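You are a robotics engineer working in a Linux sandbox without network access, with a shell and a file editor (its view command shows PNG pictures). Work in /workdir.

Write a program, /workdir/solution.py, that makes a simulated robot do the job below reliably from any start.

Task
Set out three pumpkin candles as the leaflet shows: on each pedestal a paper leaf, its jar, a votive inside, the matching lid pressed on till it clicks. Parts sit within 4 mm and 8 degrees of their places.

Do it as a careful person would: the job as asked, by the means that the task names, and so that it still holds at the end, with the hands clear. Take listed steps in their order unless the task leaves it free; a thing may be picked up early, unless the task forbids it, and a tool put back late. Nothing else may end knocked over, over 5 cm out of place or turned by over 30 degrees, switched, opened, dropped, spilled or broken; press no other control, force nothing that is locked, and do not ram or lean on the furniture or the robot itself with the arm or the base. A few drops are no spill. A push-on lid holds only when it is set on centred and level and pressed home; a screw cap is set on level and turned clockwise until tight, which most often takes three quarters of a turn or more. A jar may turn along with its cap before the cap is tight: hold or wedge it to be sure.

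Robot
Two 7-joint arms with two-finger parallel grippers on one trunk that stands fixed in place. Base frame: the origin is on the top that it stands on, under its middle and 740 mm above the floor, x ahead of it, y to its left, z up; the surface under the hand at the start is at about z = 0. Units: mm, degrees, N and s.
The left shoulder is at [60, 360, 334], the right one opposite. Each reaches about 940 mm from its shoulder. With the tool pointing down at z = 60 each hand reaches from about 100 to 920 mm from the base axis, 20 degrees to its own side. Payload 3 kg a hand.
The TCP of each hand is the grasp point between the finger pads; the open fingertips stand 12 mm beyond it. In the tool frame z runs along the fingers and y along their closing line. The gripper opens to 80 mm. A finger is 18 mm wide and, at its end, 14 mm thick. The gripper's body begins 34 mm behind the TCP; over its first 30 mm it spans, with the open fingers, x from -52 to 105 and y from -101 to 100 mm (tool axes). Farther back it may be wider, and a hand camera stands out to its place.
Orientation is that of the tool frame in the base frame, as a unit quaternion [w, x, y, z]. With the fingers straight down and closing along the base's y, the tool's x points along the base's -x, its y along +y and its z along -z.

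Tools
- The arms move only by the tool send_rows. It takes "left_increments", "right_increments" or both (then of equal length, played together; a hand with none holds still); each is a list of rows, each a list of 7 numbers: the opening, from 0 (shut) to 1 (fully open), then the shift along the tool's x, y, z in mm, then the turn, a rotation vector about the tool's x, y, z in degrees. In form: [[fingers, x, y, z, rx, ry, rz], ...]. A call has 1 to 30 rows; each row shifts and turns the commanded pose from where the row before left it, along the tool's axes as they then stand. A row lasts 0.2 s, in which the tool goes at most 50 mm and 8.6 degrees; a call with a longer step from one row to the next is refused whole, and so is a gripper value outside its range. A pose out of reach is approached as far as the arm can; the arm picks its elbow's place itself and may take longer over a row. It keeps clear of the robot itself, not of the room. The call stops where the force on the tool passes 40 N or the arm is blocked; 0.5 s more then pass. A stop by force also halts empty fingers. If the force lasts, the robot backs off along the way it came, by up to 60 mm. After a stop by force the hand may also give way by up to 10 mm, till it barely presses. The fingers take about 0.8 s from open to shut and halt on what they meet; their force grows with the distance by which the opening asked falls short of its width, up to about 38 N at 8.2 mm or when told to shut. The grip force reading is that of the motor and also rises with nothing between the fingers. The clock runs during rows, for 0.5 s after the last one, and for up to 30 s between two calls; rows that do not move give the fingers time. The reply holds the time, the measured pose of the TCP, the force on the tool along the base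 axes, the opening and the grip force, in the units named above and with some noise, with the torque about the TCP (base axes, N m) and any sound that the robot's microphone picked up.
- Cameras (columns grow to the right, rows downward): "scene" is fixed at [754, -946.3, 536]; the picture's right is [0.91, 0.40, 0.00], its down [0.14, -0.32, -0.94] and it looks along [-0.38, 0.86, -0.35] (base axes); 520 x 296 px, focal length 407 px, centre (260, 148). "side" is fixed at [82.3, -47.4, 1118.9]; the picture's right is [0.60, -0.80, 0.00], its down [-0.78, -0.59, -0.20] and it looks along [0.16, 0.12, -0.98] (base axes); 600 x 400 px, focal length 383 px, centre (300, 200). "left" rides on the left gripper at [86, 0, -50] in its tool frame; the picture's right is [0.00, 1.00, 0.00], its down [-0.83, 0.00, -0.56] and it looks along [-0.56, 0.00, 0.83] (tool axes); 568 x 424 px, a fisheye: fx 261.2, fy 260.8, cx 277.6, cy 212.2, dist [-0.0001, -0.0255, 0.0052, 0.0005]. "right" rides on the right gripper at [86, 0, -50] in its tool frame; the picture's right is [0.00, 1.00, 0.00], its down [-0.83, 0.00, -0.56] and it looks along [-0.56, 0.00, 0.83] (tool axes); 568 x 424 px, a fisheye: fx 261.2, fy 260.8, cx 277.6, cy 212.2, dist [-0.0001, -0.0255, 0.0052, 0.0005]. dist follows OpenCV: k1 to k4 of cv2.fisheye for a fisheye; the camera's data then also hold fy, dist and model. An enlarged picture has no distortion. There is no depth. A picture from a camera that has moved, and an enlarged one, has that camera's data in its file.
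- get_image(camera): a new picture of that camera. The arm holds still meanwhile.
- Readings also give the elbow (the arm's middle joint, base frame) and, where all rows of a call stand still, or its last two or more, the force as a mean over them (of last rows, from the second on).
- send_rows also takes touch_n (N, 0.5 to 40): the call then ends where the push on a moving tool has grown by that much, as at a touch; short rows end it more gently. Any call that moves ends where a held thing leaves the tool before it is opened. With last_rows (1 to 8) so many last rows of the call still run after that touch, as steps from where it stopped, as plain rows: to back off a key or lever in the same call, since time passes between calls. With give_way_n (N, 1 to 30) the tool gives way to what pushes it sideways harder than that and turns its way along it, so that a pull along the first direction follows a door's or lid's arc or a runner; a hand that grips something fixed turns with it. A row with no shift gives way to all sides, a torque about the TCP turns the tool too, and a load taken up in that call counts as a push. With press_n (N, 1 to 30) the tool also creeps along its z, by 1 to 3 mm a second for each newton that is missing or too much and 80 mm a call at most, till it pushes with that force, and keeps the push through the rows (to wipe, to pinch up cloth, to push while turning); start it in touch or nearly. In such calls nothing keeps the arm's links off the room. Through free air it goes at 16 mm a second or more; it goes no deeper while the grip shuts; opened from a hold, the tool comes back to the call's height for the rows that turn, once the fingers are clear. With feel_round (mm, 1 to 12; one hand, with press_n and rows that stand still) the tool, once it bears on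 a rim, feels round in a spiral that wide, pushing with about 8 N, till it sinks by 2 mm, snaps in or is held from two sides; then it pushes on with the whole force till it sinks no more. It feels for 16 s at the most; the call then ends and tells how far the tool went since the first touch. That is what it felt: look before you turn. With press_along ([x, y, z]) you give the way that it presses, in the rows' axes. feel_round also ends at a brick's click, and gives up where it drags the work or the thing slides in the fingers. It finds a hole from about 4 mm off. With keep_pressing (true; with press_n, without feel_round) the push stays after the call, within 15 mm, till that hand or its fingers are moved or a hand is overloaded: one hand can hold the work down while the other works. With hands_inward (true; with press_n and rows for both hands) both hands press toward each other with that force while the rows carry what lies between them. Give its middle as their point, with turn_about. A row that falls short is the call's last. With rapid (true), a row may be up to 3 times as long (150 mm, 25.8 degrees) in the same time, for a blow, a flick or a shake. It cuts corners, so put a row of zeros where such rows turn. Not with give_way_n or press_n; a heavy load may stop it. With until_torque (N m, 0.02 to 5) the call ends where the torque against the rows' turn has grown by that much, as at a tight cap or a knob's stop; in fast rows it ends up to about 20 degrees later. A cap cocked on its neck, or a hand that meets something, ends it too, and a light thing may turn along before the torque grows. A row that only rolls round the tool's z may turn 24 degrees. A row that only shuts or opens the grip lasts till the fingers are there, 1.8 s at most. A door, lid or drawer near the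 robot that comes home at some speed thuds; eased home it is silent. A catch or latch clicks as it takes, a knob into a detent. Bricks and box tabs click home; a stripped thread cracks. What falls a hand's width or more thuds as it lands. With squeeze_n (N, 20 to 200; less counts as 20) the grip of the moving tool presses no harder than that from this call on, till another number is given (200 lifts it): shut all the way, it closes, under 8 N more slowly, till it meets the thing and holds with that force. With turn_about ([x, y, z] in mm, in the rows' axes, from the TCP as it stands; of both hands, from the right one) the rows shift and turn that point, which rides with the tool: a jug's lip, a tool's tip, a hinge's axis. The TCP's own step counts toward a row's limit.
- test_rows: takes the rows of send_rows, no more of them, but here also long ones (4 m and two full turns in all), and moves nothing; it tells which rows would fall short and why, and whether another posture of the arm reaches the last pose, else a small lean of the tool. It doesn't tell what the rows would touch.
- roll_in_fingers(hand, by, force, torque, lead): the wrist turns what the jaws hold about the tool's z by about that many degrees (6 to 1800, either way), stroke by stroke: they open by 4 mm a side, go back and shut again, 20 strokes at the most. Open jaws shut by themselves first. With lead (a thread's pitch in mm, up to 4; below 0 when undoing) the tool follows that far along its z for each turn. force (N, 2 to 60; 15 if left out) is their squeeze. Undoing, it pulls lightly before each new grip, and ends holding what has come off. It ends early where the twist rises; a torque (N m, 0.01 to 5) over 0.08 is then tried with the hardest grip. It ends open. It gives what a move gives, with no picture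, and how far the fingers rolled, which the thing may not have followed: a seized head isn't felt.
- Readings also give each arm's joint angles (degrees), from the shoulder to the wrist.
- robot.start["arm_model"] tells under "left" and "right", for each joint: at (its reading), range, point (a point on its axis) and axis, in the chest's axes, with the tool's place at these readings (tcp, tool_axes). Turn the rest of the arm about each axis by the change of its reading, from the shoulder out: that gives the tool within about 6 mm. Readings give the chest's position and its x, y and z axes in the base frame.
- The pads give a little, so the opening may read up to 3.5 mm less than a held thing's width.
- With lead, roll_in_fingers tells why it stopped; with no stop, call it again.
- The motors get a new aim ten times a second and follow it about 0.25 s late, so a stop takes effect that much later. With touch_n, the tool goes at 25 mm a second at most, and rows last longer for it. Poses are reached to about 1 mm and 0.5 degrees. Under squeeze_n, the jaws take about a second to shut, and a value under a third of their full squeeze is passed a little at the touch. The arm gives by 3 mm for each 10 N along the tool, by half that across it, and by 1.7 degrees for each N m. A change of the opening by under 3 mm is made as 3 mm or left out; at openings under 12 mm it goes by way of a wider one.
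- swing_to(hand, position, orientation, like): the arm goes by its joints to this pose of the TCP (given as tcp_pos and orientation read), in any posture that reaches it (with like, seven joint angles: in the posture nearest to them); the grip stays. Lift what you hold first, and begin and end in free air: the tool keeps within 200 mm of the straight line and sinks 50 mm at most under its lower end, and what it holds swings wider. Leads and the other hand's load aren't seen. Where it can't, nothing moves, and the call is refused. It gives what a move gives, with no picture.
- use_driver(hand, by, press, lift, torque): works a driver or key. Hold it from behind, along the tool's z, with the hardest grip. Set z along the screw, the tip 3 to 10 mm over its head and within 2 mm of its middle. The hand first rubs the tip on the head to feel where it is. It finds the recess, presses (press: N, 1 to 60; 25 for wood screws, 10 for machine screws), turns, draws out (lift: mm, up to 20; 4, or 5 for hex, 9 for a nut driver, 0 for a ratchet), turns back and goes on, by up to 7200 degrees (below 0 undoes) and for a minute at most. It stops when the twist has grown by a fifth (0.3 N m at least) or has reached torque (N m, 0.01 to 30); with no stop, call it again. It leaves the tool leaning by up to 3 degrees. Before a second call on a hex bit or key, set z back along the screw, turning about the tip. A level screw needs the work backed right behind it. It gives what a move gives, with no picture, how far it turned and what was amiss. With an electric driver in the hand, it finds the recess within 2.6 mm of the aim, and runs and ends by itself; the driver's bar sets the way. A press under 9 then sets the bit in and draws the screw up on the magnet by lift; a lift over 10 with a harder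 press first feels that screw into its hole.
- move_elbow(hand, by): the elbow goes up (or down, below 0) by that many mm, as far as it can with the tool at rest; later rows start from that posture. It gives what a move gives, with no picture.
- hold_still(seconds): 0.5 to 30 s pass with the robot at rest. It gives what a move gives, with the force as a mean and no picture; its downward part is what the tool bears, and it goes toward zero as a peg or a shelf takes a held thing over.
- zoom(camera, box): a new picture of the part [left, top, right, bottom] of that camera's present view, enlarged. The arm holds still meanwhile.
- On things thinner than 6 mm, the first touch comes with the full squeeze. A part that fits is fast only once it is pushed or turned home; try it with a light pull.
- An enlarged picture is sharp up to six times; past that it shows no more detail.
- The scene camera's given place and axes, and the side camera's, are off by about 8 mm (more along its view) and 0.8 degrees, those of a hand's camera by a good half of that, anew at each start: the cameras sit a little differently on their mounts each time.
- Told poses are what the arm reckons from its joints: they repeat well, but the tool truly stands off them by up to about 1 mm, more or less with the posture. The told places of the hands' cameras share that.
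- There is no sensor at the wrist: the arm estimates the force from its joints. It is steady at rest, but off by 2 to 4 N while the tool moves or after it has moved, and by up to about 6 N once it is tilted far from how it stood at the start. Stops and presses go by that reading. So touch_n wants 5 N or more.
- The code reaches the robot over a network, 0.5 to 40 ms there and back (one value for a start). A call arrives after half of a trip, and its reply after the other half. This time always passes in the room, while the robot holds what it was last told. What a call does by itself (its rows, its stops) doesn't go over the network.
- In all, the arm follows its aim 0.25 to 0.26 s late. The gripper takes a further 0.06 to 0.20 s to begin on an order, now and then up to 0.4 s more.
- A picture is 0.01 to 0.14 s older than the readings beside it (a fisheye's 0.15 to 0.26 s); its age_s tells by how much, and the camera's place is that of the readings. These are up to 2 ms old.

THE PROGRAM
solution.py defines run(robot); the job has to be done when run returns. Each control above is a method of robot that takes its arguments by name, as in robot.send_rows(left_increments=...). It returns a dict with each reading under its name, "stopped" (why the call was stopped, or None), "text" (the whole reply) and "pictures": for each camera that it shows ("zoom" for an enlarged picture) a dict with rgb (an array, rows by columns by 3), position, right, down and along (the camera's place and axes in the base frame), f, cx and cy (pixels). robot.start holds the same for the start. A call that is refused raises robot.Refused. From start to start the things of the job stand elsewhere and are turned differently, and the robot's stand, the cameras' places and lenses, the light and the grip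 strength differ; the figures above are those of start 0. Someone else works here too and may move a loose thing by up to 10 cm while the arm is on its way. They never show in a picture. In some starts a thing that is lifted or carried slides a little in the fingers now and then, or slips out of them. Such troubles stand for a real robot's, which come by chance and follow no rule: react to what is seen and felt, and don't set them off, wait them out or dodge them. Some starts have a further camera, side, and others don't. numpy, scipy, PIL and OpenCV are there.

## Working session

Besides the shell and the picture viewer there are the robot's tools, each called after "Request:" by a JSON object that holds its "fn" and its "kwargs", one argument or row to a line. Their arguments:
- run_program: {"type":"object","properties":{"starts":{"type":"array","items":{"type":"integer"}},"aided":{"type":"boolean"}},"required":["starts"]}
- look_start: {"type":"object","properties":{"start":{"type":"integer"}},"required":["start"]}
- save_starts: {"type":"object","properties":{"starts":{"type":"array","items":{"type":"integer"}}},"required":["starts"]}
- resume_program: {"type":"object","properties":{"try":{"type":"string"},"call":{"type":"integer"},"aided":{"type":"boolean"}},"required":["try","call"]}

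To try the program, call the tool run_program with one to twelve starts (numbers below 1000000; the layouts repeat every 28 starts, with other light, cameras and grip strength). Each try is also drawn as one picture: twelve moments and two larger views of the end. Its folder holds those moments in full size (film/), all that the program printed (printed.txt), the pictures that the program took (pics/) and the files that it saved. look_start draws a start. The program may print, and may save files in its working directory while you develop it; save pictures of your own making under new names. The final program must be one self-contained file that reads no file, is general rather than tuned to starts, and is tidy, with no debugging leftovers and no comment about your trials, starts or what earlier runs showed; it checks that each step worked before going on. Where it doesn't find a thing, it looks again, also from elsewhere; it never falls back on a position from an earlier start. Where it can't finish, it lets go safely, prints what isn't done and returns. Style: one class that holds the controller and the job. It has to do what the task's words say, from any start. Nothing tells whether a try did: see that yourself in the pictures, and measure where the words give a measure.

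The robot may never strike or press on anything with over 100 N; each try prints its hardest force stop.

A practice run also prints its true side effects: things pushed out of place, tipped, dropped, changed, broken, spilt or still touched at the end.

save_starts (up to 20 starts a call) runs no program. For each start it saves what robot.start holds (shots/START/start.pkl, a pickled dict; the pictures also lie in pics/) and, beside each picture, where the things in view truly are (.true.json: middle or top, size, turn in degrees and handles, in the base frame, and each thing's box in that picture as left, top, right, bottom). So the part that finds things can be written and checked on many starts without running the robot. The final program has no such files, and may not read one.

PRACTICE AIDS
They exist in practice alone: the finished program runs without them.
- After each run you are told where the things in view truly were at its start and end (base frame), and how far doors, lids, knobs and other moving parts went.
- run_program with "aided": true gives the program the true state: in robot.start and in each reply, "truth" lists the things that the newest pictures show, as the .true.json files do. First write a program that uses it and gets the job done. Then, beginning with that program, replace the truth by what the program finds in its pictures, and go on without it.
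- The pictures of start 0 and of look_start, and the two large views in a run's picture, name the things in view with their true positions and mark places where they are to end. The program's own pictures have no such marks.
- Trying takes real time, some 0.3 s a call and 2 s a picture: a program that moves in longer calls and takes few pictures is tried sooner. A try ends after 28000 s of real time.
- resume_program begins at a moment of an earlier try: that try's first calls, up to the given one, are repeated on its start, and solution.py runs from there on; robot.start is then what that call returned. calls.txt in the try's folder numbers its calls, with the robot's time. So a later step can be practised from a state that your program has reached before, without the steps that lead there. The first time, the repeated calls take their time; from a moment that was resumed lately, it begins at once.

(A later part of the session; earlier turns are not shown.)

```bash
cd /workdir; cat src/a_head.py src/c_things.py
```

```text
"""Sets out three pumpkin candles on the riser, as the leaflet shows.

Units are mm, degrees and N.  A pose is a 4 x 4 matrix in the base frame.
"""
from itertools import product
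from types import SimpleNamespace as Record

import cv2
import numpy as np
from numpy.linalg import inv
from scipy.ndimage import gaussian_filter1d
from scipy.sparse.csgraph import dijkstra
from scipy.spatial.distance import cdist
from scipy.spatial.transform import Rotation


# ---------------------------------------------------------------- geometry

X, Y, Z = 0, 1, 2


def shift(x=0.0, y=0.0, z=0.0):
    """The shift, or stack of shifts."""
    offset = np.stack(np.broadcast_arrays(x, y, z), -1)
    pose = np.zeros(offset.shape[:-1] + (4, 4)) + np.eye(4)
    pose[..., :3, 3] = offset
    return pose


def spin(axis, degrees):
    """The turn, or stack of turns, about one axis."""
    angle = np.radians(degrees)
    i, j = (axis + 1) % 3, (axis + 2) % 3
    pose = np.zeros(np.shape(angle) + (4, 4)) + np.eye(4)
    pose[..., i, i] = pose[..., j, j] = np.cos(angle)
    pose[..., j, i], pose[..., i, j] = np.sin(angle), -np.sin(angle)
    return pose


def apply(pose, points):
    return np.asarray(points, float) @ pose[..., :3, :3].swapaxes(-1, -2) + pose[..., None, :3, 3]


def nudged(pose, step):
    """The pose shifted by step[:3] and turned about its origin by the rotation vector step[3:]."""
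    moved = pose.copy()
    moved[:3, 3] += step[:3]
    moved[:3, :3] = Rotation.from_rotvec(step[3:], degrees=True).as_matrix() @ pose[:3, :3]
    return moved


def step_between(start, end):
    """The step that nudges one pose onto another."""
    turn = Rotation.from_matrix(end[..., :3, :3] @ start[..., :3, :3].swapaxes(-1, -2))
    return np.concatenate([end[..., :3, 3] - start[..., :3, 3], turn.as_rotvec(degrees=True)], -1)


def size(vector):
    return np.linalg.norm(vector, axis=-1)


def unit(vector):
    return vector / np.maximum(size(vector), 1e-9)[..., None]


def heading(pose):
    return np.degrees(np.arctan2(pose[1, 0], pose[0, 0]))


def tilt(pose):
    return np.degrees(np.arccos(np.clip(pose[2, 2], -1, 1)))


def nearest(poses, pose):
    """Of some poses, the one that is turned least from this."""
    return poses[size(step_between(poses, pose)[:, 3:]).argmin()]


def lattice(*axes):
    return np.stack(np.meshgrid(*axes, indexing='ij'), -1).reshape(-1, len(axes)).astype(float)


def ring(radius, z, x=0.0, count=48):
    angle = np.linspace(0, 2 * np.pi, count, endpoint=False)
    return np.column_stack([x + radius * np.cos(angle), radius * np.sin(angle), np.full(count, z)])


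def drum(radius, low, high, x=0.0):
    return np.vstack([ring(radius, low, x), ring(radius, high, x)])


def lobed(radius, z, dent):
    """A ring of ten lobes, from crease to crease; the first lobe points along x."""
    angle = np.radians(np.arange(-18, 342, 6))
    swell = radius * (1 - dent * (1 - np.abs(np.cos(5 * angle))))
    return np.column_stack([swell * np.cos(angle), swell * np.sin(angle), np.full(60, z)])


def pumpkin(profile, dent):
    """The ten convex wedges of a pumpkin with this (radius, height) profile."""
    wedge = [lobed(radius, z, dent)[:7] for radius, z in profile] + [[(0, 0, z) for _, z in profile]]
    return list(apply(spin(Z, np.arange(0, 360, 36)), np.vstack(wedge)))


def tube(path, sides):
    """The convex pieces of a stalk along (x, z, radius) stations."""
    path = np.array(path, float)
    lean = np.degrees(np.arctan2(np.gradient(path[:, 0]), np.gradient(path[:, 1])))
    rings = [apply(shift(x, 0, z) @ spin(Y, a), ring(r, 0, count=sides)) for (x, z, r), a in zip(path, lean)]
    return [np.vstack(pair) for pair in zip(rings, rings[1:])]


def block(xs, ys, zs, frame=np.eye(4)):
    """A solid is a box in a frame of its own, its upright edges rounded out by a radius."""
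    low, high = np.array([xs, ys, zs], float).T
    return Record(frame=frame @ shift(*(low + high) / 2), half=(high - low) / 2, radius=0.0)


def column(x, y, radius, low, high, frame=np.eye(4)):
    return Record(frame=frame @ shift(x, y, (low + high) / 2), half=np.array([0, 0, (high - low) / 2]),
                  radius=radius)


def placed(solids, pose):
    return [Record(frame=pose @ s.frame, half=s.half, radius=s.radius) for s in solids]


def bulk(solid):
    """Points whose hull is the solid."""
    box = lattice(*[np.unique(np.linspace(-h, h, 7)) for h in solid.half])
    return apply(solid.frame, (box[:, None] + np.unique(ring(solid.radius, 0, count=16), axis=0)).reshape(-1, 3))


def distance(solid, points):
    """Signed distance of points from a solid."""
    def outside(a, b):
        return np.sqrt(np.maximum(a, 0) ** 2 + np.maximum(b, 0) ** 2) + np.minimum(np.maximum(a, b), 0)

    local = solid.frame[:3, :3].T @ (points.reshape(-1, 3) - solid.frame[:3, 3]).T
    x, y, z = (np.abs(local) - solid.half[:, None]).astype(np.float32)
    return outside(outside(x, y) - solid.radius, z).reshape(points.shape[:-1])


def beads(start, end, radius, count):
    """A row of balls, each (x, y, z, radius)."""
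    return np.column_stack([np.linspace(start, end, count), np.full(count, radius)])


# ---------------------------------------------------------------- the things
#
# A kind of thing has, in its own frame (z up, the origin under its middle):
#   layers    pieces whose outlines show in a picture, the topmost first
#   stress    what the first layer's edges count, and trust: what its colour counts
#   middle, reach, grain    a ball about it, and the size of the detail that tells it
#   reaches   how far each round of a fit looks for its edges
#   proof     the quality of fit that shows it to be there
#   inside, fringe    points within it and about it, by which a large or flat thing is located
#   solids    what the arm must keep off, and balls: the same while it is carried
#   rests     the ways it may lie on the table, about its middle, and upsets: further ways after a fall
#   turns     the turns about z that leave it the same
#   hold      the ways to grip it, and righting: the same if it lies upside down

DOWN = spin(Y, 180)    # the tool with its fingers down and closing along y
LEANS = (0, 15, -15, 30, -24, 45, -33, 58, -45, 74, 90)
BY_THE_FOOT = [(90, 3), (100, 3), (-90, 3), (-95, 3), (-100, 3), (-105, 3), (-120, 6), (-135, 6)]    # of what lies


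def hold(x, tip, width, squeeze, leans, more=(), askew=0.0, behind=0.0, slant=0.0, play=1.5):
    """Grips with the fingertips tip mm above the thing's foot, from all sides and at these leans,
    which raise the camera when above zero; more lists further pairs of lean and tip.  askew is the
    cost of closing along x instead of y, behind that of having the camera on the side of -x.
    The fingers close squarely on a stem that slants toward x, and it turns by about play in them.
    The grips come as a coarse set and, for tight spots, as a fine one."""
    sets = []
    for chosen, step in ((leans, 18), (range(min(leans), max(leans), 7), 6)):
        stances = np.array([(lean, tip) for lean in chosen] + list(more))
        stance, yaw = lattice(range(len(stances)), range(0, 360, step)).T
        lean, low = stances[stance.astype(int)].T
        across = np.sin(np.radians(yaw))
        height = low + 12 * np.abs(np.cos(np.radians(lean))) + 9 * np.abs(np.sin(np.radians(lean)))
        grips = shift(x, 0, height) @ spin(Z, yaw) @ spin(X, slant * across) @ spin(Y, lean) @ DOWN
        cost = (lean / 30) ** 2 + 0.3 * (lean < 0) + 2 * (yaw % 18 > 0)
        sets.append(Record(grips=grips, stance=stance, yaw=yaw,
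                           cost=cost + askew * across ** 2 + behind * (np.abs(yaw - 180) > 90)))
    return Record(sets=sets, grips=sets[0].grips, width=width, squeeze=squeeze, play=play, opening=min(80, width + 28))


FINGERTIPS = np.vstack([hold(x, 1, 0, 0, LEANS[:4]).grips for x in (0, 20, 40)])    # on a leaf's blade


def all_round(pose, step, span=360):
    return spin(Z, np.arange(0, span, step)) @ pose


def righting(height, width, edge):
    """Grips across a thing that is to be turned over, this high above its foot.  It is then set
    down in the pose edge, from which it settles upright or on its side."""
    leans = spin(Y, np.arange(64, 170, 4))[:, None]
    grips = shift(z=height) @ spin(Z, 18) @ leans @ all_round(DOWN, 180) @ shift(z=-2)
    return Record(grips=grips.reshape(-1, 4, 4), width=width, squeeze=20, play=8.0, opening=min(80, width + 28),
                  edge=edge)


def tipped(degrees, middle, height):
    """A pose tipped toward the crease between two lobes, with the thing's middle at this height."""
    return shift(z=height) @ spin(Y, -degrees) @ spin(Z, -18) @ shift(z=-middle)


def ways_to_lie(kind, place, fallen):
    """The poses in which a thing may lie at a place on the table."""
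    return shift(*place[:2]) @ np.array([*kind.rests, *(kind.upsets if fallen else [])])


def sagged(grip):
    """The poses, in the tool's frame, to which a leaf may slide and swing by its stalk."""
    x, z, pitch, yaw = lattice(range(-12, 13, 4), range(-8, 21, 4), range(-72, 73, 6), range(-24, 25, 6)).T
    return shift(x, 0, z) @ spin(Y, pitch) @ inv(grip) @ shift(grip[0, 3]) @ spin(Z, yaw) @ shift(-grip[0, 3])


def leaf(half_outline):
    half = np.reshape(half_outline, (-1, 2))
    outline = np.vstack([half, half[-2:0:-1] * [1, -1]]).astype(np.float32)
    blade = np.column_stack([outline, np.full(len(outline), 1.2)])
    root = half[-1, 0]
    stalk = tube([(root + x, z, 2) for x, z in ((0.3, 2), (-4.2, 4), (-6.6, 9), (-8.1, 17), (-8.8, 25.7))], 12)
    return Record(name='leaf', layers=[stalk, [blade]], stress=2.0, trust=2.0, middle=(0, 0, 0), reach=75, grain=2.5,
                  reaches=(12, 10, 8, 6, 4, 3, 2, 1.5, 1), proof=0.57, inside=0.94 * blade, fringe=1.06 * blade,
                  solids=[column(-12, 0, 50, -1, 2), column(18, 0, 50, -1, 2), column(root - 6, 0, 8, 0, 29)],
                  balls=lattice((-50, -25, 0, 25, 50), (-35, 0, 35), [0], [16]),
                  rests=all_round(shift(z=8), 12), upsets=[], turns=all_round(np.eye(4), 360),
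                  hold=hold(root - 8.2, 10, 3.5, 20, LEANS[:8], askew=10.0, behind=0.5, play=5.0))


MAPLE = leaf([61.3, 0, 35.4, 11.1, 34.7, 19.4, 6.4, 12.6, 16.7, 27.9, 11.6, 34.2, 16.8, 54.2, -7.3, 40.4, -16.4, 43,
              -27.5, 23.6, -34.9, 31.1, -56.5, 37.4, -48, 19.1, -49.5, 0])
OAK = leaf([68.3, 0, 67.6, 4.4, 64, 9.6, 60.6, 11, 51, 12.3, 46.3, 15.9, 46.4, 18.8, 51.2, 27.5, 50.9, 30.8, 46, 34.2,
            41.6, 34.2, 38, 32.3, 31.1, 25.6, 27.1, 25.3, 22.4, 29.3, 22.1, 32.2, 24, 43, 22.5, 46.6, 19.8, 47.9,
            14.5, 47.9, 9.5, 45.8, 6.3, 41.1, 3.5, 32.8, 0, 28.9, -5.9, 28.2, -7.8, 30.5, -9.3, 41.3, -11.6, 42.9,
            -14.6, 43, -20, 40.8, -23.2, 37.9, -27, 25.3, -29.3, 20.9, -32.6, 18.4, -34.4, 19.3, -36.7, 24.2,
            -41.5, 27, -46.4, 24.8, -49.3, 20.7, -52, 12.1, -58.7, 4.2, -59.3, 0])
BIRCH = leaf([67.6, 0, 65.6, 3.1, 60.2, 3.2, 58.6, 6.8, 53.5, 7.1, 51.9, 11, 47, 11.7, 45.4, 15.9, 40.6, 16.6, 39,
              20.9, 34.2, 21.7, 32.6, 25.9, 27.9, 26.7, 26.2, 31, 21.4, 31.7, 19.5, 35.8, 14.6, 36.5, 12.4, 40.4,
              7.5, 40.7, 5.2, 44, 0.2, 43.9, -2.5, 46.5, -7.5, 45.9, -10.6, 47.8, -15.7, 46.4, -19, 47.5, -23.6,
              45.4, -26.9, 45.4, -34.3, 41.7, -40.9, 36.1, -49.2, 24.7, -52.5, 17, -54.4, 9, -54.3, 0])
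JAR = Record(name='jar', stress=1.0, trust=0.5, middle=(0, 0, 24), reach=36, grain=1.0,
             layers=[[ring(20.7, 47.4)], [lobed(26.7, 48.3, 0.083)],
                     pumpkin([(20.8, 0.3), (24.4, 3), (27.3, 8), (29.6, 16), (30.3, 26), (29.7, 36), (28.2, 43),
                              (26.7, 48.3)], 0.083)],
             reaches=(4, 3, 2, 1.5, 1), proof=0.4,
             solids=[column(0, 0, 32, 0, 48)], balls=np.array([(0, 0, 24, 35.0)]),
             rests=np.vstack([all_round(np.eye(4), 9, 36), all_round(tipped(86, 24, 28.7), 10)]),
             turns=all_round(np.eye(4), 36), hold=hold(0, 20, 57.5, 20, LEANS, BY_THE_FOOT),
             upsets=all_round(tipped(180, 24, 24.3), 9, 36), righting=righting(22, 58, tipped(105, 24, 31.3)))
VOTIVE = Record(name='votive', stress=2.5, trust=0.5, middle=(0, 0, 15), reach=24, grain=0.8,
                layers=[[drum(0.85, 30, 38)], [np.vstack([ring(17.8, 29.9), ring(18.5, 28.7)])],
                        [np.vstack([ring(18.5, 28.7), ring(18.25, 1.8), ring(17, 0)])]],
                reaches=(4, 3, 2, 1.5, 1), proof=0.4,
                solids=[column(0, 0, 21, 0, 38)], balls=np.array([(0, 0, 18, 21.0)]),
                rests=np.array([np.eye(4), *all_round(tipped(90, 15, 18.3), 10)]),
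                turns=all_round(np.eye(4), 18), hold=hold(0, 19.5, 36, 20, LEANS, BY_THE_FOOT),
                upsets=[tipped(180, 15, 15), *all_round(tipped(151, 15, 21), 20)],
                righting=righting(11, 36, tipped(105, 15, 21.5)))
LID = Record(name='lid', stress=2.5, trust=0.5, middle=(0, 0, 20), reach=32, grain=0.9,
             layers=[tube([(0, 20.5, 7), (0, 26, 5.2), (0.85, 33, 4.75), (2.5, 40, 4.9), (6.7, 44.2, 5)], 5),
                     pumpkin([(26.4, 6.6), (26.5, 9), (25.6, 13), (23.1, 16.5), (18.8, 19.5), (13.6, 22)], 0.07)
                     + [drum(18.8, 0, 7)]],
             reaches=(4, 3, 2, 1.5, 1), proof=0.4,
             solids=[column(0, 0, 29, 0, 22), column(2, 0, 11, 22, 51)], balls=np.array([(0, 0, 18, 29.0)]),
             rests=all_round(np.eye(4), 12), turns=all_round(np.eye(4), 360),
             hold=hold(3, 24.5, 9.2, 200, LEANS, askew=6.0, slant=17.0),
             upsets=all_round(tipped(130, 20, 15.2), 10), righting=righting(8, 52, tipped(48, 8, 20)))

# The leaflet's plan, by pedestal: its place along the riser and its height, the leaf with its
# colour, its turn and how far its middle lies beyond the pedestal's, and the jar's colour.
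PLAN = [Record(x=-135, top=40, leaf=MAPLE, leaf_colour='red', turn=-105, beyond=3.0, colour='pale'),
        Record(x=135, top=56, leaf=BIRCH, leaf_colour='green', turn=-70, beyond=3.7, colour='orange'),
        Record(x=0, top=75, leaf=OAK, leaf_colour='orange', turn=-80, beyond=1.7, colour='blue')]

RISER = Record(name='riser', stress=1.0, trust=0.5, middle=(0, 0, 30), reach=200, grain=3.0,
               layers=[[drum(42, p.top - 8, p.top, p.x) for p in PLAN], [lattice((-185, 185), (-55, 55), (0, 18))]],
               solids=[block((-188, 188), (-58, 58), (0, 19))] + [column(p.x, 0, 44, 0, p.top) for p in PLAN],
               inside=lattice(np.linspace(-165, 165, 7), (-38, 0, 38), [20]),
               fringe=np.vstack([lattice(np.linspace(-165, 165, 7), (-78, 78), [10]),
                                 lattice((-212, 212), (-35, -12, 12, 35), [10])]))
SHEET = shift(y=-95) @ spin(X, -30)
LEAFLET = Record(name='leaflet', stress=1.0, trust=2.0, middle=(0, -10, 130), reach=260,
                 layers=[[apply(SHEET, lattice((-210, 210), [0], (0, 306)))]],
                 solids=[block((-224, 224), (-15, 175), (-10, 320), SHEET)],
                 inside=apply(SHEET, lattice(np.linspace(-190, 190, 7), [0], (18, 70, 130))),
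                 fringe=np.vstack([lattice(np.linspace(-190, 190, 7), [-118], [0]),
                                   apply(SHEET, lattice((-235, 235), [0], (15, 50, 90)))]))
```

```bash
cd /workdir; cat src/d_arm.py
```

```text
# ---------------------------------------------------------------- the arms

LINKS = [(0, 0, 0), (0, 0, 0), (0, 0, 0), (82.5, 0, 316), (-82.5, 0, 384), (0, 0, 0), (-88, 0, 207)]
LOWEST = np.array([-157, -92, -157, 14, -157, -26, -202])    # joint angles that are used
HIGHEST = np.array([157, 92, 157, 169, 157, 135, 112])
AT_EASE = np.array([0, 0, 0, 130, 0, 50, -45])
LEEWAY = np.array([130, 90, 90, 90, 80, 90, 140])
PARKED = np.array([0, -35, 0, 100, 0, 115, 0.0])
SURVEYING = np.array([4, -14, 3, 104, 4, 114, 7.0])

# Balls (x, y, z, radius) that cover the right arm, by the joint whose frame carries them.
# The left arm is its mirror image.
UPPER_ARM = {1: np.vstack([beads((0, -70, 0), (0, 70, 0), 62, 3), beads((0, 0, 70), (0, 0, 230), 62, 3)])}
FOREARM = {3: np.vstack([beads((0, -52, 0), (0, 52, 0), 62, 2), beads((-50, 0, 30), (-82, 0, 160), 64, 3)]),
           4: np.vstack([beads((0, 50, -160), (0, 92, -50), 42, 3), [(0, 75, 0, 56)]]),
           5: np.vstack([beads((0, -5, 0), (-88, 0, 0), 56, 3), [(-88, 0, -42, 50)]])}
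PALM = np.vstack([lattice((-13, 13), np.linspace(-84, 84, 8), [-51], [18.5]), beads((0, -70, -75), (0, 70, -75), 33, 5),
                  [(-36, 0, -60, 20), (-36, 0, -82, 20), (87, 0, -52, 24), (55, 0, -75, 22)],
                  beads((0, 0, -230), (0, 0, -125), 48, 3), np.column_stack([ring(55, -120, count=4), [32] * 4])])
SHYNESS = np.repeat([10, 5, 2], [21, 4, 13])    # how much more each ball of the hand shuns the arms' bases

# What does not move: the table, the post of the robot's head, and each arm's base below its shoulder.
TABLE = block((-2000, 2000), (-2000, 2000), (-500, 0))
POLE = shift(0, 0, 110) @ spin(Y, -16)
POST = [column(0, 0, 51, 0, 86), block((-112, 71), (-31, 31), (84, 113)), column(0, 0, 25, 0, 620, POLE)]
BASE = [column(0, 0, 73, -334, -290), column(0, 0, 69, -290, -240), column(0, 0, 64, -240, 0),
        block((-160, 2), (-96, 96), (-334, -320)), block((-160, 0), (-70, 70), (-334, -240))]
SKIRT = 95    # how near to a base's axis a leaf can lie


def hand_balls(opening):
    fingers = [(0, side * (opening / 2 + out), z, radius)
               for side in (-1, 1) for out, z, radius in ((6, 3, 9), (7, -8, 10), (14, -22, 15))]
    return np.vstack([PALM, fingers])


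def hand_pieces(opening):
    """Convex pieces of the hand that its own camera sees."""
    inner = opening / 2
    finger = [lattice((-9, 9), (inner, inner + 14), (-10, 12)), lattice((-11, 11), (inner, inner + 28), (-36, -10))]
    body = [lattice((-50, 31), (y, y + 17), (-50, -34)) for y in range(-102, 102, 17)]
    return finger + [piece * [1, -1, 1] for piece in finger] + body


def pads(opening):
    """The finger pads, as a kind of thing in the tool's frame."""
    pad = lattice((-9.15, 9.15), (opening / 2, opening / 2 + 9.4), (-5.5, 9.1))
    return Record(layers=[[pad, pad * [1, -1, 1]]], stress=1.0, trust=0.0, middle=(0, 0, 0), reach=opening / 2 + 14)


def joint_frames(arm, joints):
    """The frames of the seven joints, of which the last is the tool's."""
    frames = [arm.shoulder]
    for j, link in enumerate(LINKS):
        turn = spin(Y, joints[..., j]) if j % 2 else spin(Z, arm.sign * joints[..., j])
        frames.append(frames[-1] @ shift(*link) @ turn)
    return np.stack(frames[1:], -3)


def tool_pose(arm, joints):
    return joint_frames(arm, joints)[..., -1, :, :]


def carried(pose, balls):
    centres = apply(pose, balls[:, :3])
    return np.concatenate([centres, np.broadcast_to(balls[:, 3:], centres.shape[:-1] + (1,))], -1)


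def link_balls(arm, frames, links):
    mirror = [1, arm.sign, 1, 1]
    return np.concatenate([carried(frames[..., j, :, :], balls * mirror) for j, balls in links.items()], -2)


def gaps(balls, solids):
    """How far each set of balls stays from each solid."""
    low, high = (extreme(balls[..., :3].reshape(-1, 3), 0) for extreme in (np.min, np.max))
    found = np.full(balls.shape[:-2] + (len(solids),), 100.0)
    for k, solid in enumerate(solids):
        extent = np.abs(solid.frame[:3, :3]) @ solid.half + solid.radius + 95
        if np.all(solid.frame[:3, 3] + extent > low) and np.all(solid.frame[:3, 3] - extent < high):
            found[..., k] = (distance(solid, balls[..., :3]) - balls[..., 3]).min(-1)
    return found


def own_gaps(arm, frames, hand):
    """How far the hand's balls stay from where the robot stops short of itself: about the upper
    arm and about the two bases."""
    upper = link_balls(arm, frames, UPPER_ARM)[..., None, :, :]
    from_arm = (size(hand[..., None, :3] - upper[..., :3]) - hand[..., None, 3] - upper[..., 3] - 20).min((-1, -2))
    x, y, z, radius = np.moveaxis(hand[..., :len(SHYNESS), :], -1, 0)
    from_base = np.hypot(x - arm.shoulder[0, 3], np.abs(y) - abs(arm.shoulder[1, 3])) - radius - SHYNESS
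    return np.stack([from_arm, 3 * (from_base - np.interp(z, (0, 140), (110, 86))).min(-1)], -1)


def crowding(gap):
    """The cost of passing things closely; endless where one is touched."""
    return np.where(gap.min(-1) < 0, np.inf, 3 * (np.maximum(1 - gap / 18, 0) ** 2).sum(-1))


def strain(joints):
    """The cost of a posture; endless beyond the joints' limits."""
    margin = np.minimum(joints - LOWEST, HIGHEST - joints)
    cost = (((joints - AT_EASE) / LEEWAY) ** 2 + np.maximum(1 - margin / 15, 0) ** 2).sum(-1)
    return np.where(margin.min(-1) >= 0, cost, np.inf)


def postures(arm, poses, count=6):
    """For each tool pose, the easiest few of its unlike postures.  The last joint is tried
    through its range; the others follow from it."""
    roll = np.arange(-201.0, 111.0, 2.0)
    flange = (inv(arm.shoulder) @ poses)[:, None] @ spin(Z, -arm.sign * roll) @ inv(shift(*LINKS[6]))
    wrist = flange[..., :3, 3]
    upper, fore = size(LINKS[3]), size(LINKS[4])
    straight = np.arctan2(LINKS[3][0], LINKS[3][2]) - np.arctan2(LINKS[4][0], LINKS[4][2])
    with np.errstate(invalid='ignore', divide='ignore'):
        elbow = np.degrees(straight + np.arccos((size(wrist) ** 2 - upper ** 2 - fore ** 2) / (2 * upper * fore)))
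        in_forearm = spin(Y, -elbow)[..., :3, :3] @ LINKS[3] + LINKS[4]
        x, y, z = np.einsum('...ji,...j->i...', flange[..., :3, :3], wrist)
        bend = -np.arctan2(x, z) + np.multiply.outer([1, -1], np.arccos(in_forearm[..., 2] / np.hypot(x, z)))
        twist = np.arctan2(-y / in_forearm[..., 0], (x * np.cos(bend) + z * np.sin(bend)) / in_forearm[..., 0])
    bend, twist = (np.degrees(bend) + 90) % 360 - 90, np.degrees(twist)
    turn = flange @ spin(Y, -bend) @ spin(Z, -twist) @ spin(Y, -elbow)
    side = np.array([1, -1])[:, None, None, None]
    pan = np.degrees(np.arctan2(side * turn[..., 1, 2], side * turn[..., 0, 2]))
    lean = side * np.degrees(np.arccos(np.clip(turn[..., 2, 2], -1, 1)))
    swivel = np.degrees(np.arctan2(side * turn[..., 2, 1], -side * turn[..., 2, 0]))
    angles = arm.sign * pan, lean, arm.sign * swivel, elbow, arm.sign * twist, bend, roll
    joints = np.stack(np.broadcast_arrays(*angles), -1)
    groups = joints.reshape(2, 2, len(poses), 26, 6, 7).transpose(2, 1, 3, 0, 4, 5).reshape(len(poses), 52, 12, 7)
    leaders = np.take_along_axis(groups, strain(groups).argmin(-1)[..., None, None], 2)[:, :, 0]
    return np.take_along_axis(leaders, strain(leaders).argsort(1)[:, :count, None], 1)


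def follow(arm, joints, ways):
    """The postures that the arm passes through as its tool goes along each way of poses, and
    whether it does so smoothly."""
    passed, smooth = [], np.ones(len(joints), bool)
    signs, scale = np.where(np.arange(7) % 2, 1, arm.sign), np.array([1, 1, 1, 5, 5, 5])
    for poses in ways.swapaxes(0, 1):
        before = joints
        for attempt in range(4):
            frames = joint_frames(arm, joints)
            error = step_between(frames[:, -1], poses) * scale
            if attempt == 0:
                length = size(error)
            axes = np.stack([frames[:, j, :3, Y if j % 2 else Z] for j in range(7)], 1) * signs[:, None]
            levers = np.radians(np.cross(axes, frames[:, -1:, :3, 3] - frames[:, :, :3, 3]))
            slope = np.concatenate([levers, axes], -1) * scale
            push = np.linalg.solve(slope.swapaxes(1, 2) @ slope + 0.01 * np.eye(6), error[..., None])
            joints = joints + np.clip((slope @ push)[..., 0], -20, 20)
        smooth &= (size(error) < 0.5) & (np.abs(joints - before).max(1) < 1 + 0.6 * length)
        passed.append(joints)
    return np.stack(passed, 1), smooth


def assess(arm, ways, opening, solids, load=None, daring=0):
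    """What it costs to go along each way of tool poses, and from which posture.  load gives the
    balls of what is carried along each way; they may stay as near to things as they are at its
    end.  daring is taken off the margin that is kept about the robot itself."""
    cost, begin = np.full(len(ways), np.inf), np.zeros((len(ways), 7))
    hand = carried(ways, hand_balls(opening))
    gap = gaps(hand, solids).min(1)
    if load is not None:
        passing = gaps(load, solids)
        gap = np.minimum(gap, passing[:, :3].min(1) + np.maximum(8 - passing[:, -1], 0))
    live = np.flatnonzero(np.isfinite(crowding(gap)))
    if not len(live):
        return cost, begin
    starts = postures(arm, ways[live, 0])
    rows, columns = np.nonzero(np.isfinite(strain(starts)))
    if not len(rows):
        return cost, begin
    passed, smooth = follow(arm, starts[rows, columns], ways[live[rows]])
    frames = joint_frames(arm, passed[:, ::2])
    forearm = gaps(link_balls(arm, frames, FOREARM), solids).min(1) - 5
    own = own_gaps(arm, frames, hand[live[rows], ::2]).min(1) + daring
    gap = np.hstack([np.minimum(gap[live[rows]], forearm), own])
    costs = np.full(starts.shape[:2], np.inf)
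    costs[rows, columns] = np.where(smooth, crowding(gap) + strain(passed).max(1), np.inf)
    cost[live], begin[live] = costs.min(1), np.nan_to_num(starts[np.arange(len(live)), costs.argmin(1)])
    return cost, begin


def approach(contact):
    """The way to each tool pose of contact: from where the hand hovers along its fingers, then down."""
    raised = shift(z=30) @ contact
    return np.stack([raised @ shift(z=-60), raised @ shift(z=-30), raised, shift(z=15) @ contact, contact], -3)


def lookouts(target, distance, leans):
    """Tool poses, from all sides, at which the hand's camera sees a target from this distance."""
    lean, yaw = lattice(leans, range(0, 360, 30)).T
    return shift(*target) @ spin(Z, yaw) @ spin(Y, lean) @ DOWN @ shift(0.56 * distance - 86, 0, 50 - 0.83 * distance)


def route(arm, start, goal, balls, solids, random):
    """Postures between which the joints can go straight while the tool's balls and the arm keep
    clear.  The clearance asked for grows with the distance from both ends.  Where long steps are
    blocked, more postures are tried near them and short steps are preferred.  None if all fail."""
    def clearance(joints):
        frames = joint_frames(arm, joints)
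        hand = carried(frames[:, -1], balls)
        gap = np.minimum(gaps(hand, solids), gaps(link_balls(arm, frames, FOREARM), solids))
        return np.hstack([gap, own_gaps(arm, frames, hand)]), frames[:, -1, :3, 3]

    end_gaps, end_places = clearance(np.array([start, goal]))

    def clear(joints):
        gap, places = clearance(joints)
        ramps = end_gaps[:, None] - 2 + 0.12 * cdist(end_places, places)[..., None]
        return (gap >= np.minimum(ramps.min(0), room)).all(1)

    nodes, blocked, passable = np.array([start, goal]), set(), set()
    for extra, room in ((0, 25), (12, 25), (40, 25), (40, 15), (60, 15), (60, 8), (80, 8), (80, 4)):
        tight = nodes[random.choice(np.ravel([(0, 1), *blocked]), 2 * extra)]
        blocked = blocked if room == 25 else set()
        lifts = random.uniform((-40, -100, 0), (200, 100, 260), (extra + 6, 3))
        lifts[:6] = lattice([0], [0], (50, 50, 120, 120, 220, 220))
        ends = nodes[np.arange(len(lifts)) % 2]
        ways = shift(*np.multiply.outer(lifts.T, np.linspace(0.25, 1, 4))) @ tool_pose(arm, ends)[:, None]
        blend = np.vstack([random.dirichlet([1, 1, 0.7], 2 * extra) @ [start, goal, PARKED], tight])
        fresh = np.vstack([follow(arm, ends, ways)[0][:, -1], blend + random.normal(0, 15, blend.shape)])
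        nodes = np.vstack([nodes, fresh[np.isfinite(strain(fresh)) & clear(fresh)]])
        lengths = (cdist(nodes, nodes, w=[1, 1, 0.6, 1, 0.3, 0.3, 0.1]) + 15) ** (1 if extra < 40 else 3)
        for _ in range(250):
            for a, b in blocked:
                lengths[a, b] = lengths[b, a] = np.inf
            parents = dijkstra(lengths, indices=1, return_predecessors=True)[1]
            if parents[0] < 0:
                break
            path = [0]
            while path[-1] != 1:
                path.append(parents[path[-1]])
            for a, b in zip(path, path[1:]):
                if (a, b) not in passable:
                    steps = int(np.abs(nodes[a] - nodes[b]).max() / 1.5) + 2
                    if not clear(np.linspace(nodes[a], nodes[b], steps)).all():
                        blocked.add((a, b))
                        break
                    passable.add((a, b))
            else:
                return nodes[path]
    return None
```

```bash
cd /workdir; sed -n 1,440p src/e_job.py
```

```text
# ---------------------------------------------------------------- the controller and the job

class CandleSetter:
    """Finds the parts with the hands' cameras and moves them one by one, checking each step.
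    One arm works at a time while the other is parked.  A step that goes wrong raises RuntimeError;
    the job then goes on from what is known to be done."""

    SETBACKS = (RuntimeError, ValueError, IndexError, cv2.error)    # the others come of unusable pictures
    TRIES = 20                                       # for each part
    LIMITS = ((2.1, 4.5), (2.7, 6.0), (3.5, 7.5))    # mm and degrees by which a part may be seen to miss its
                                                     # place: at first, and as correcting it does not help

    def __init__(self, robot):
        self.robot, self.state = robot, robot.start
        self.random = np.random.default_rng(0)
        self.clicked, self.at_rest = False, False
        chest = shift(*robot.start['chest position'])
        chest[:3, :3] = np.transpose(robot.start['chest axes'])
        self.arms = [Record(name=name, sign=sign, lens=make_view(robot.start['pictures'][name]),
                            shoulder=chest @ shift(*robot.start['arm_model'][name]['point'][1]),
                            mount=np.eye(4), table=None, opening=80, aim=None, load=None, grip=None, trail=[])
                     for name, sign in (('left', -1), ('right', 1))]
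        for arm in self.arms:
            arm.eye = inv(self.tool(arm)) @ arm.lens.told
        self.active = self.arms[0]
        self.wall = 540.0                       # until it is seen, it is taken to be close by the left arm
        self.raised = []                        # places near which the table may not be bare
        self.unseen = np.ones(TOP.shape[:2])    # how likely a missing part is to lie at each place
        self.riser = Record(kind=RISER, colour='pale', pose=None, doubts=0)
        self.leaflet = Record(kind=LEAFLET, colour='pale', pose=None)
        stacks = [[(p.leaf, p.leaf_colour), (JAR, p.colour), (VOTIVE, 'pale'), (LID, p.colour)] for p in PLAN]
        self.parts = [Record(kind=stack[level][0], colour=stack[level][1], pedestal=pedestal, level=level,
                             hold=stack[level][0].hold, pose=None, mounted=False, done=False, staged=False,
                             fallen=False, tries=0, misses=0, daring=0, shunned=[])
                      for level in range(4) for pedestal, stack in zip(PLAN, stacks)]

    # ---- readings and moves

    def call(self, control, **arguments):
        try:
            reply = getattr(self.robot, control)(**arguments)
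        except self.robot.Refused as refusal:
            raise RuntimeError(f'{control} was refused: {refusal}') from refusal
        self.clicked |= 'snap' in str(reply.get('heard'))
        if control in ('send_rows', 'swing_to', 'hold_still'):
            self.state, self.at_rest = reply, control == 'hold_still'
        return reply

    def tool(self, arm):
        pose = shift(*self.state[f'{arm.name}_tcp_pos'])
        pose[:3, :3] = Rotation.from_quat(self.state[f'{arm.name}_orientation'], scalar_first=True).as_matrix()
        return pose

    def joints(self, arm):
        return np.array(self.state[f'{arm.name}_joint angles'])

    def width(self, arm):
        return self.state[f'{arm.name}_gripper_width']

    def off(self, arm, pose):
        """How far the tool is from a pose, in mm and degrees together."""
        return size(step_between(self.tool(arm), pose))

    def other(self, arm):
        return self.arms[arm is self.arms[0]]

    def rows(self, arm, poses, stride):
        """Rows that take the tool straight to each pose in turn."""
        rows, tool = [], self.tool(arm) if arm.aim is None else arm.aim
        for pose in poses:
            step = step_between(tool, pose)
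            count = int(max(size(step[:3]) / stride, size(step[3:]) / 5)) + 1
            for k in range(count):
                axes = nudged(tool, step * k / count)[:3, :3]
                rows.append([arm.opening / 80, *(step.reshape(2, 3) @ axes / count).ravel().tolist()])
            tool = pose
        return {f'{arm.name}_increments': rows}

    def glide(self, arm, poses, stride=20, **options):
        """Goes straight through the poses.  Tells whether something stopped the tool."""
        stopped = self.call('send_rows', **self.rows(arm, poses, stride), **options)['stopped']
        arm.aim = poses[-1] if not stopped and self.off(arm, poses[-1]) < 1.6 else None
        self.check_load(arm)
        return bool(stopped)

    def set_fingers(self, arm, opening, **options):
        arm.opening = opening
        self.call('send_rows', **{f'{arm.name}_increments': [[opening / 80] + [0] * 6]}, **options)

    def check_load(self, arm):
        part = arm.load
        if part and ('left the tool' in str(self.state['stopped']) or self.width(arm) < 0.55 * part.hold.width):
            self.lose(part, self.tool(arm))
            arm.load = None
            raise RuntimeError('it slipped out of the fingers')

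    def swing(self, arm, posture):
        """Takes the arm to a posture by a route that keeps clear of everything."""
        if np.abs(self.joints(arm) - posture).max() < 1:
            return
        balls = hand_balls(self.width(arm))
        if arm.load:
            balls = np.vstack([balls, carried(inv(arm.grip), arm.load.kind.balls)])
        unseen = 290 if self.leaflet.pose is None else 170 if self.riser.pose is None else 50
        solids = self.solids(arm, self.joints(self.other(arm))) + placed([TABLE], shift(z=unseen))
        trail = [self.joints(arm)]
        stations = route(arm, trail[0], posture, balls, solids, self.random)
        if stations is None:
            self.back_out(arm, trail)
        for start, end in zip(stations, stations[1:]):
            for step in np.linspace(start, end, int(np.abs(end - start)[:6].max() / 50) + 2)[1:]:
                if not self.hop(arm, trail[-1], step):
                    self.back_out(arm, trail)
                trail.append(step)
        arm.trail = trail

    def back_out(self, arm, trail):
        """Gives up a swing and goes back until the hand is in the open: along this trail of postures
        and, if the hand is empty, along that of the swing before."""
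        back, arm.trail = (trail if arm.load else arm.trail + trail)[::-1], []
        for later, earlier in zip([self.joints(arm)] + back, back):
            self.hop(arm, later, earlier)
            if self.tool(arm)[2, 3] > 300:
                break
        raise RuntimeError('the arm found no way there')

    def hop(self, arm, before, after):
        """One short move by the joints; by rows along the same way if that is refused.  Tells
        whether the tool got there."""
        pose = tool_pose(arm, after)
        turn = Rotation.from_matrix(pose[:3, :3]).as_quat(scalar_first=True)
        try:
            stopped = self.call('swing_to', hand=arm.name, position=pose[:3, 3].tolist(),
                                orientation=turn.tolist(), like=after.tolist())['stopped']
        except RuntimeError:
            ways = tool_pose(arm, np.linspace(before, after, 6)[1:])
            return all(not self.glide(arm, [way], 35) and self.off(arm, way) < 15 for way in ways)
        arm.aim = None if stopped else pose
        self.check_load(arm)
        return not stopped

    def park(self, arm):
        if self.off(arm, tool_pose(arm, PARKED)) > 10:
            self.swing(arm, PARKED)

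    def travel(self, arm, posture):
        self.park(self.other(arm))
        self.active = arm
        self.swing(arm, posture)

    # ---- the room

    def things(self):
        return [thing for thing in [self.riser, self.leaflet] + self.parts if thing.pose is not None]

    def structure(self):
        return POST + [solid for arm in self.arms for solid in placed(BASE, arm.shoulder)]

    def solids(self, arm, others_joints=PARKED, without=None):
        """All that the arm has to keep off."""
        frames = joint_frames(self.other(arm), others_joints)
        balls = np.vstack([link_balls(self.other(arm), frames, {**UPPER_ARM, **FOREARM}),
                           carried(frames[-1], np.array([(0, 0, -70, 112.0)]))])
        return ([TABLE, block((-2000, 2000), (self.wall, 2000), (-500, 2000))] + self.structure()
                + [column(x, y, radius + 20, z - radius, z + radius) for x, y, z, radius in balls]
                + [solid for thing in self.things() if thing is not without
                   for solid in placed(thing.kind.solids, thing.pose)])

    def on_table(self, points):
        """How far inside the table's edges these points are.  The leaflet stands at the far edge."""
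        x, y = points[..., 0], points[..., 1]
        return np.minimum(self.leaflet.pose[0, 3] + 140 - x, 650 - np.abs(self.wall - 660 - y))

    def stack(self, part):
        return [other for other in self.parts if other.pedestal is part.pedestal]

    def goals(self, part):
        """The poses, all alike, in which a part is in its place.  A lid's stem points as in the
        leaflet, unless many tries have not got it on that way."""
        place = part.pedestal
        goal = self.riser.pose @ shift(place.x, 0, place.top)
        if part.level == 0:
            goal = goal @ spin(Z, place.turn) @ shift(place.beyond)
        elif part.kind is JAR:
            goal = goal @ shift(z=1)
        else:
            goal[:2, 3] = self.stack(part)[1].pose[:2, 3]
            goal = goal @ shift(z=7 if part.kind is VOTIVE else 42)
        return goal @ (JAR.turns if part.kind is LID and part.tries > 6 else part.kind.turns)

    def aims(self, part):
        """Where a part is set down: in its place, but a leaf that would touch an arm's base there
        is shifted and turned as little as keeps it off."""
        if part.level:
            return self.goals(part)
        x, y, yaw = lattice(np.linspace(-2.4, 2.4, 13), np.linspace(-2.4, 2.4, 13), range(-5, 6)).T
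        poses = self.goals(part) @ shift(x, y) @ spin(Z, yaw)
        blades = apply(poses, part.kind.layers[-1][0])[..., :2]
        room = np.min([size(blades - arm.shoulder[:2, 3]) for arm in self.arms], (0, 2))
        return poses[[np.argmin((np.hypot(x, y) / 4) ** 4 + (yaw / 8) ** 4 + np.maximum(SKIRT - room, 0) / 4)]]

    def miss(self, part):
        """By how many mm and degrees a part is off its place."""
        step = step_between(nearest(self.goals(part), part.pose), part.pose)
        return size(step[:3]), tilt(part.pose) if part.kind is VOTIVE else size(step[3:])

    # ---- looking

    def snapshot(self, arm, target=None, radius=0):
        """A picture from the hand's camera, enlarged to a radius about the target if that fits in."""
        if not self.at_rest:
            self.call('hold_still', seconds=0.5)
        tool, lens, picture = self.tool(arm), arm.lens, None
        if target is not None:
            lens.pose = tool @ arm.eye
            half = max(47, lens.f[0] * np.arctan2(radius, size(target - lens.pose[:3, 3])))
            if half < 150:
                u, v = np.clip(project(lens, target), half, np.array(lens.shape[::-1]) - half).tolist()
                box = [u - half, v - half, u + half, v + half]
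                picture = self.call('zoom', camera=arm.name, box=[float(edge) for edge in box])['pictures']['zoom']
        if picture is None:
            picture = self.call('get_image', camera=arm.name)['pictures'][arm.name]
        view = make_view({**picture, 'position': (tool @ arm.eye)[:3, 3]}, arm.mount, arm.table)
        if arm.table is None:
            view.table = arm.table = table_colour(view)
        hide(view, hand_pieces(self.width(arm)), tool, 0.8)
        return view

    def view(self, arm, target=None, radius=0):
        """A picture of the table, with the robot left out."""
        view = self.snapshot(arm, target, radius)
        hide(view, [bulk(solid) for solid in self.structure()], np.eye(4), 0.6)
        return view

    def hide_thing(self, view, thing, pose):
        large = thing.kind in (RISER, LEAFLET)
        pieces = [bulk(solid) for solid in thing.kind.solids] if large else sum(thing.kind.layers, [])
        hide(view, pieces, pose, 0.6)

    def view_of(self, arm, thing, pose, slack):
        """A picture of a thing that is expected at a pose, with what is in front of it left out."""
        middle = middle_of(thing.kind, pose)
        view = self.view(arm, middle, thing.kind.reach * 1.15 + slack)
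        if arm.load and arm.load is not thing:
            self.hide_thing(view, arm.load, self.tool(arm) @ inv(arm.grip))
        for other in self.things():
            higher = other.pose[2, 3] - pose[2, 3]
            nearer = size(view.pose[:3, 3] - middle) - size(view.pose[:3, 3] - middle_of(other.kind, other.pose))
            if other is thing or higher < -20 or (higher < 20 and nearer < 0):
                continue
            if thing.kind is VOTIVE and other.kind is JAR and size(other.pose[:3, 3] - pose[:3, 3]) < 15:
                view.open *= filled(view, [polygon(view, ring(20, 47.4), other.pose)])
            else:
                self.hide_thing(view, other, other.pose)
        return view

    def find_at(self, arm, part, pose, slack, level=False):
        """The pose of a part that is expected near this one, or None if it is not there.  What may have
        fallen is tried any way up."""
        middle = shift(*middle_of(part.kind, pose))
        guesses = middle @ spin(Z, np.array([0, -12, 12])) @ inv(middle) @ pose
        if part.fallen:
            guesses = np.vstack([guesses, ways_to_lie(part.kind, middle[:, 3], True)])
        found = recognise(self.view_of(arm, part, pose, slack), part.kind, part.colour, guesses, slack, level)
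        if found.quality < part.kind.proof or found.shown < 0.2:
            return None
        return nearest(found.pose @ part.kind.turns, pose)

    def refind(self, arm, part, slack, level=False):
        """Measures a part anew where it is thought to be."""
        expected, part.pose = part.pose, self.find_at(arm, part, part.pose, slack, level)
        if part.pose is None:
            self.lose(part, expected)
            raise RuntimeError(f'the {self.describe(part)} is not where it was')

    def see_riser(self, arm):
        """The riser's pose as it looks from here."""
        view = self.view_of(arm, self.riser, self.riser.pose, 100)
        found = fit([view], [colour_map(view, 'pale')], RISER, self.riser.pose, (4, 4, 0, 0, 0, 1.5), (6, 4, 3, 2, 1.5))
        if found.quality < 0.3 or size(step_between(self.riser.pose, found.pose)) > 4.5:
            self.riser.doubts += 1
            raise RuntimeError('the riser is not where it was')
        self.riser.doubts = 0
        return found.pose

    def scan(self, arm, slope):
        """Looks for all missing parts from where the arm stands."""
        wide = self.view(arm)
        for thing in self.things():
            self.hide_thing(wide, thing, thing.pose)
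        near = size(TOP[..., :2] - wide.pose[:2, 3]) < slope * wide.pose[2, 3]
        self.unseen *= 1 - 0.8 * near * sample(wide, wide.open, TOP)
        for colour in COLOURS:
            alike = [part for part in self.parts if part.colour == colour]
            kinds = {id(part.kind): part.kind for part in alike}.values()
            for spot in blobs(wide, colour, near & (self.on_table(TOP) > 35))[:10]:
                missing = [part for part in alike if part.pose is None and not part.done]
                if not missing or sample(wide, wide.open, spot[None, None]) < 0.5:
                    continue
                close, fallen = self.view(arm, spot, 100), any(part.fallen for part in missing)
                found = max((recognise(close, kind, colour, ways_to_lie(kind, spot, fallen), 26) for kind in kinds),
                            key=lambda result: result.evidence + 40 * any(part.kind is result.kind for part in missing))
                part = next((part for part in missing if part.kind is found.kind), None)
                if (part and found.quality > max(part.kind.proof, 0.45) and found.shown > 0.5
                        and colour_of(close, part.kind, found.pose) == colour):
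                    part.pose = found.pose
                    self.hide_thing(wide, part, part.pose)

    def go_and_see(self, arms, target, poses, extra=0):
        """Takes one of the arms to the easiest of these tool poses from which its camera has a
        free view of the target, and returns that arm."""
        choices = []
        for arm in arms:
            sight = np.linspace((poses @ arm.eye)[:, :3, 3], target, 12)[:-3]
            blocked = np.any([distance(solid, sight) < 5 for solid in self.solids(arm)], (0, 1))
            cost, begin = assess(arm, poses[:, None], self.width(arm), self.solids(arm) + placed([TABLE], shift(z=70)))
            cost += extra + 6 * blocked + size(begin - self.joints(arm)) / 150 + (arm is not self.active)
            choices.append((cost.min(), begin[cost.argmin()], arm))
        cost, posture, arm = min(choices, key=lambda choice: choice[0])
        if np.isinf(cost):
            raise RuntimeError('no place to look from')
        self.travel(arm, posture)
        return arm

    def find_large(self, thing, views, poses):
        """Finds the riser or the leaflet, among these poses, in views over the table."""
        kind, hues = thing.kind, [colour_map(view, 'pale') for view in views]
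        guesses = locate(views, kind, thing.colour, poses) @ spin(Z, np.array([0, 180] if kind is RISER else [0]))
        found = max((fit(views, hues, kind, guess, (20, 20, 0, 0, 0, 8), (24, 18, 14, 10, 8, 6)) for guess in guesses),
                    key=lambda result: result.evidence)
        if found.quality < 0.15:
            raise RuntimeError(f'the {kind.name} was not found')
        thing.pose = found.pose

    def find_fixtures(self, posture):
        """Finds the wall, the leaflet and the riser from above, with both cameras."""
        views = []
        for arm in self.arms:
            self.travel(arm, posture)
            views.append(self.view(arm))
        self.wall = table_edge(views[0]) + 10
        x, y, yaw = lattice(range(440, 800, 14), range(-500, 600, 14), range(-130, -45, 5)).T
        self.find_large(self.leaflet, views, shift(x, y) @ spin(Z, yaw))
        for view in views:
            self.hide_thing(view, self.leaflet, self.leaflet.pose)
        x, y, yaw = lattice(range(100, 660, 16), range(-520, 620, 16), range(0, 180, 6)).T
        self.find_large(self.riser, views, shift(x, y) @ spin(Z, yaw))

    def calibrate(self, arm):
        """Measures the riser, and how the camera sits on the hand, from three unlike sides.  The
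        finger pads in the same pictures tie the camera to the tool."""
        views, stood = [], []
        targets = apply(self.riser.pose, lattice((-50, 0, 50), [0], [40]))
        for away in (320, 210, 210):
            poses = np.vstack([lookouts(target, away, (-5, 15, 30)) for target in targets])
            apart = [size(step_between(poses, earlier)[:, 3:]) for earlier in stood] or [0]
            self.go_and_see([arm], targets[1], poses, -np.minimum(np.min(apart, 0), 130) / 30)
            stood.append(self.tool(arm))
            views.append(self.view_of(arm, self.riser, self.riser.pose, 300))
        hues = [colour_map(view, 'pale') for view in views]
        found = max((fit(views, hues, RISER, guess, (10, 10, 0.3, 0, 0, 3), (16, 12, 9, 6, 4, 3, 2, 2, 1.5),
                         mount_spread=(4, 4, 5, 0.5, 0.5, 0.5))
                     for guess in self.riser.pose @ spin(Z, np.array([0, 180]))), key=lambda result: result.evidence)
        if found.quality < 0.35:
            raise RuntimeError('the riser was not seen clearly')
        anchors = []
        for view, hue, tool in zip(views, hues, stood):
            view.pose = view.told @ found.mount
            anchors.append((Record(**{**vars(view), 'open': np.ones_like(hue)}), hue, pads(self.width(arm)), tool))
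        found = fit(views, hues, RISER, found.pose, (3, 3, 0.3, 0, 0, 1), (3, 2, 2, 1.5, 1.5),
                    mount_spread=(2, 2, 2, 0.3, 0.3, 0.3), anchors=anchors)
        self.riser.pose, arm.mount = found.pose, found.mount

    def survey(self, posture):
        """Finds what can be seen from above, with the arms in this posture."""
        for arm in self.arms:
            tool = self.tool(arm)
            self.glide(arm, [shift(z=max(420 - tool[2, 3], 0)) @ tool], 40)
        self.find_fixtures(posture)
        for arm in self.arms[::-1]:
            self.calibrate(arm)
            self.travel(arm, posture)
            self.scan(arm, 0.9)

    def follow_riser(self):
        """Finds the riser anew; what stands on it has gone with it."""
        before, self.riser.doubts = self.riser.pose, 0
        self.find_fixtures(SURVEYING)
        for part in self.parts:
            if part.pose is not None and part.pose[2, 3] > 30:
                part.pose = nearest(self.riser.pose @ spin(Z, np.array([0, 180])), before) @ inv(before) @ part.pose
        for arm in self.arms:
            self.calibrate(arm)

    def lose(self, part, pose):
        """Notes that a part is no longer where it was."""
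        part.pose, part.mounted, part.done, part.fallen = None, False, False, True
        self.unseen = np.maximum(self.unseen, 0.15 + np.exp(-(size(TOP[..., :2] - pose[:2, 3]) / 150) ** 2))

    def seek(self, parts, looks):
        """Looks for missing parts, each time at the place where they most likely have gone unseen."""
        for _ in range(looks):
            if all(part.pose is not None for part in parts):
                return
            solids = self.structure() + [s for thing in self.things() for s in placed(thing.kind.solids, thing.pose)]
            free = np.min([distance(solid, TOP + [0, 0, 10]) for solid in solids], 0) > 20
            hope = blurred(self.unseen * free * (self.on_table(TOP) > 60), 12)
            target = TOP.reshape(-1, 3)[hope.argmax()] + [0, 0, 20]
            self.unseen *= 1 - 0.5 * (size(TOP - target) < 100)
            poses = np.vstack([lookouts(target, away, (5, 20, 34)) for away in (330, 450)])
            self.scan(self.go_and_see(self.arms, target, poses), 1.1)

    # ---- planning

    def release_poses(self, part, targets, grips):
        """Where the tool lets go of a part.  The fingers do not fit into a jar: they take a votive
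        down until they are just above the rim."""
        tools = targets @ grips
        if part.kind is VOTIVE and targets[..., 2, 3].min() > 20:
            tips = apply(grips, [(-9, 0, 12), (9, 0, 12)])[..., 2].min(-1)
            tools = shift(z=np.maximum(44 - tips, 0)) @ tools
        return tools

    def reach(self, arm, part, contacts, grips=None):
        """The cost of gripping a part at each of these tool poses, and the posture to begin from.
        With the grips given, the part goes along on the way up or down."""
        ways = approach(contacts)
        load = None if grips is None else carried(ways @ inv(grips)[..., None, :, :], part.kind.balls)
        cost, begin = assess(arm, ways, part.hold.opening, self.solids(arm, without=part), load, part.daring)
        for other, contact, penalty in part.shunned:
            if other is arm:
                apart = size(step_between(contacts, contact))
                cost += np.where(apart < 8, penalty, 6.0 * (apart < 25))
        return cost, begin

    def dead_end(self, part, where='it'):
        """No grip is left: the hand may from now on be asked nearer to the robot, which has the
        last word on keeping clear of itself."""
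        part.daring = min(part.daring + 9, 45)
        raise RuntimeError(f'no grip reaches {where}')
```

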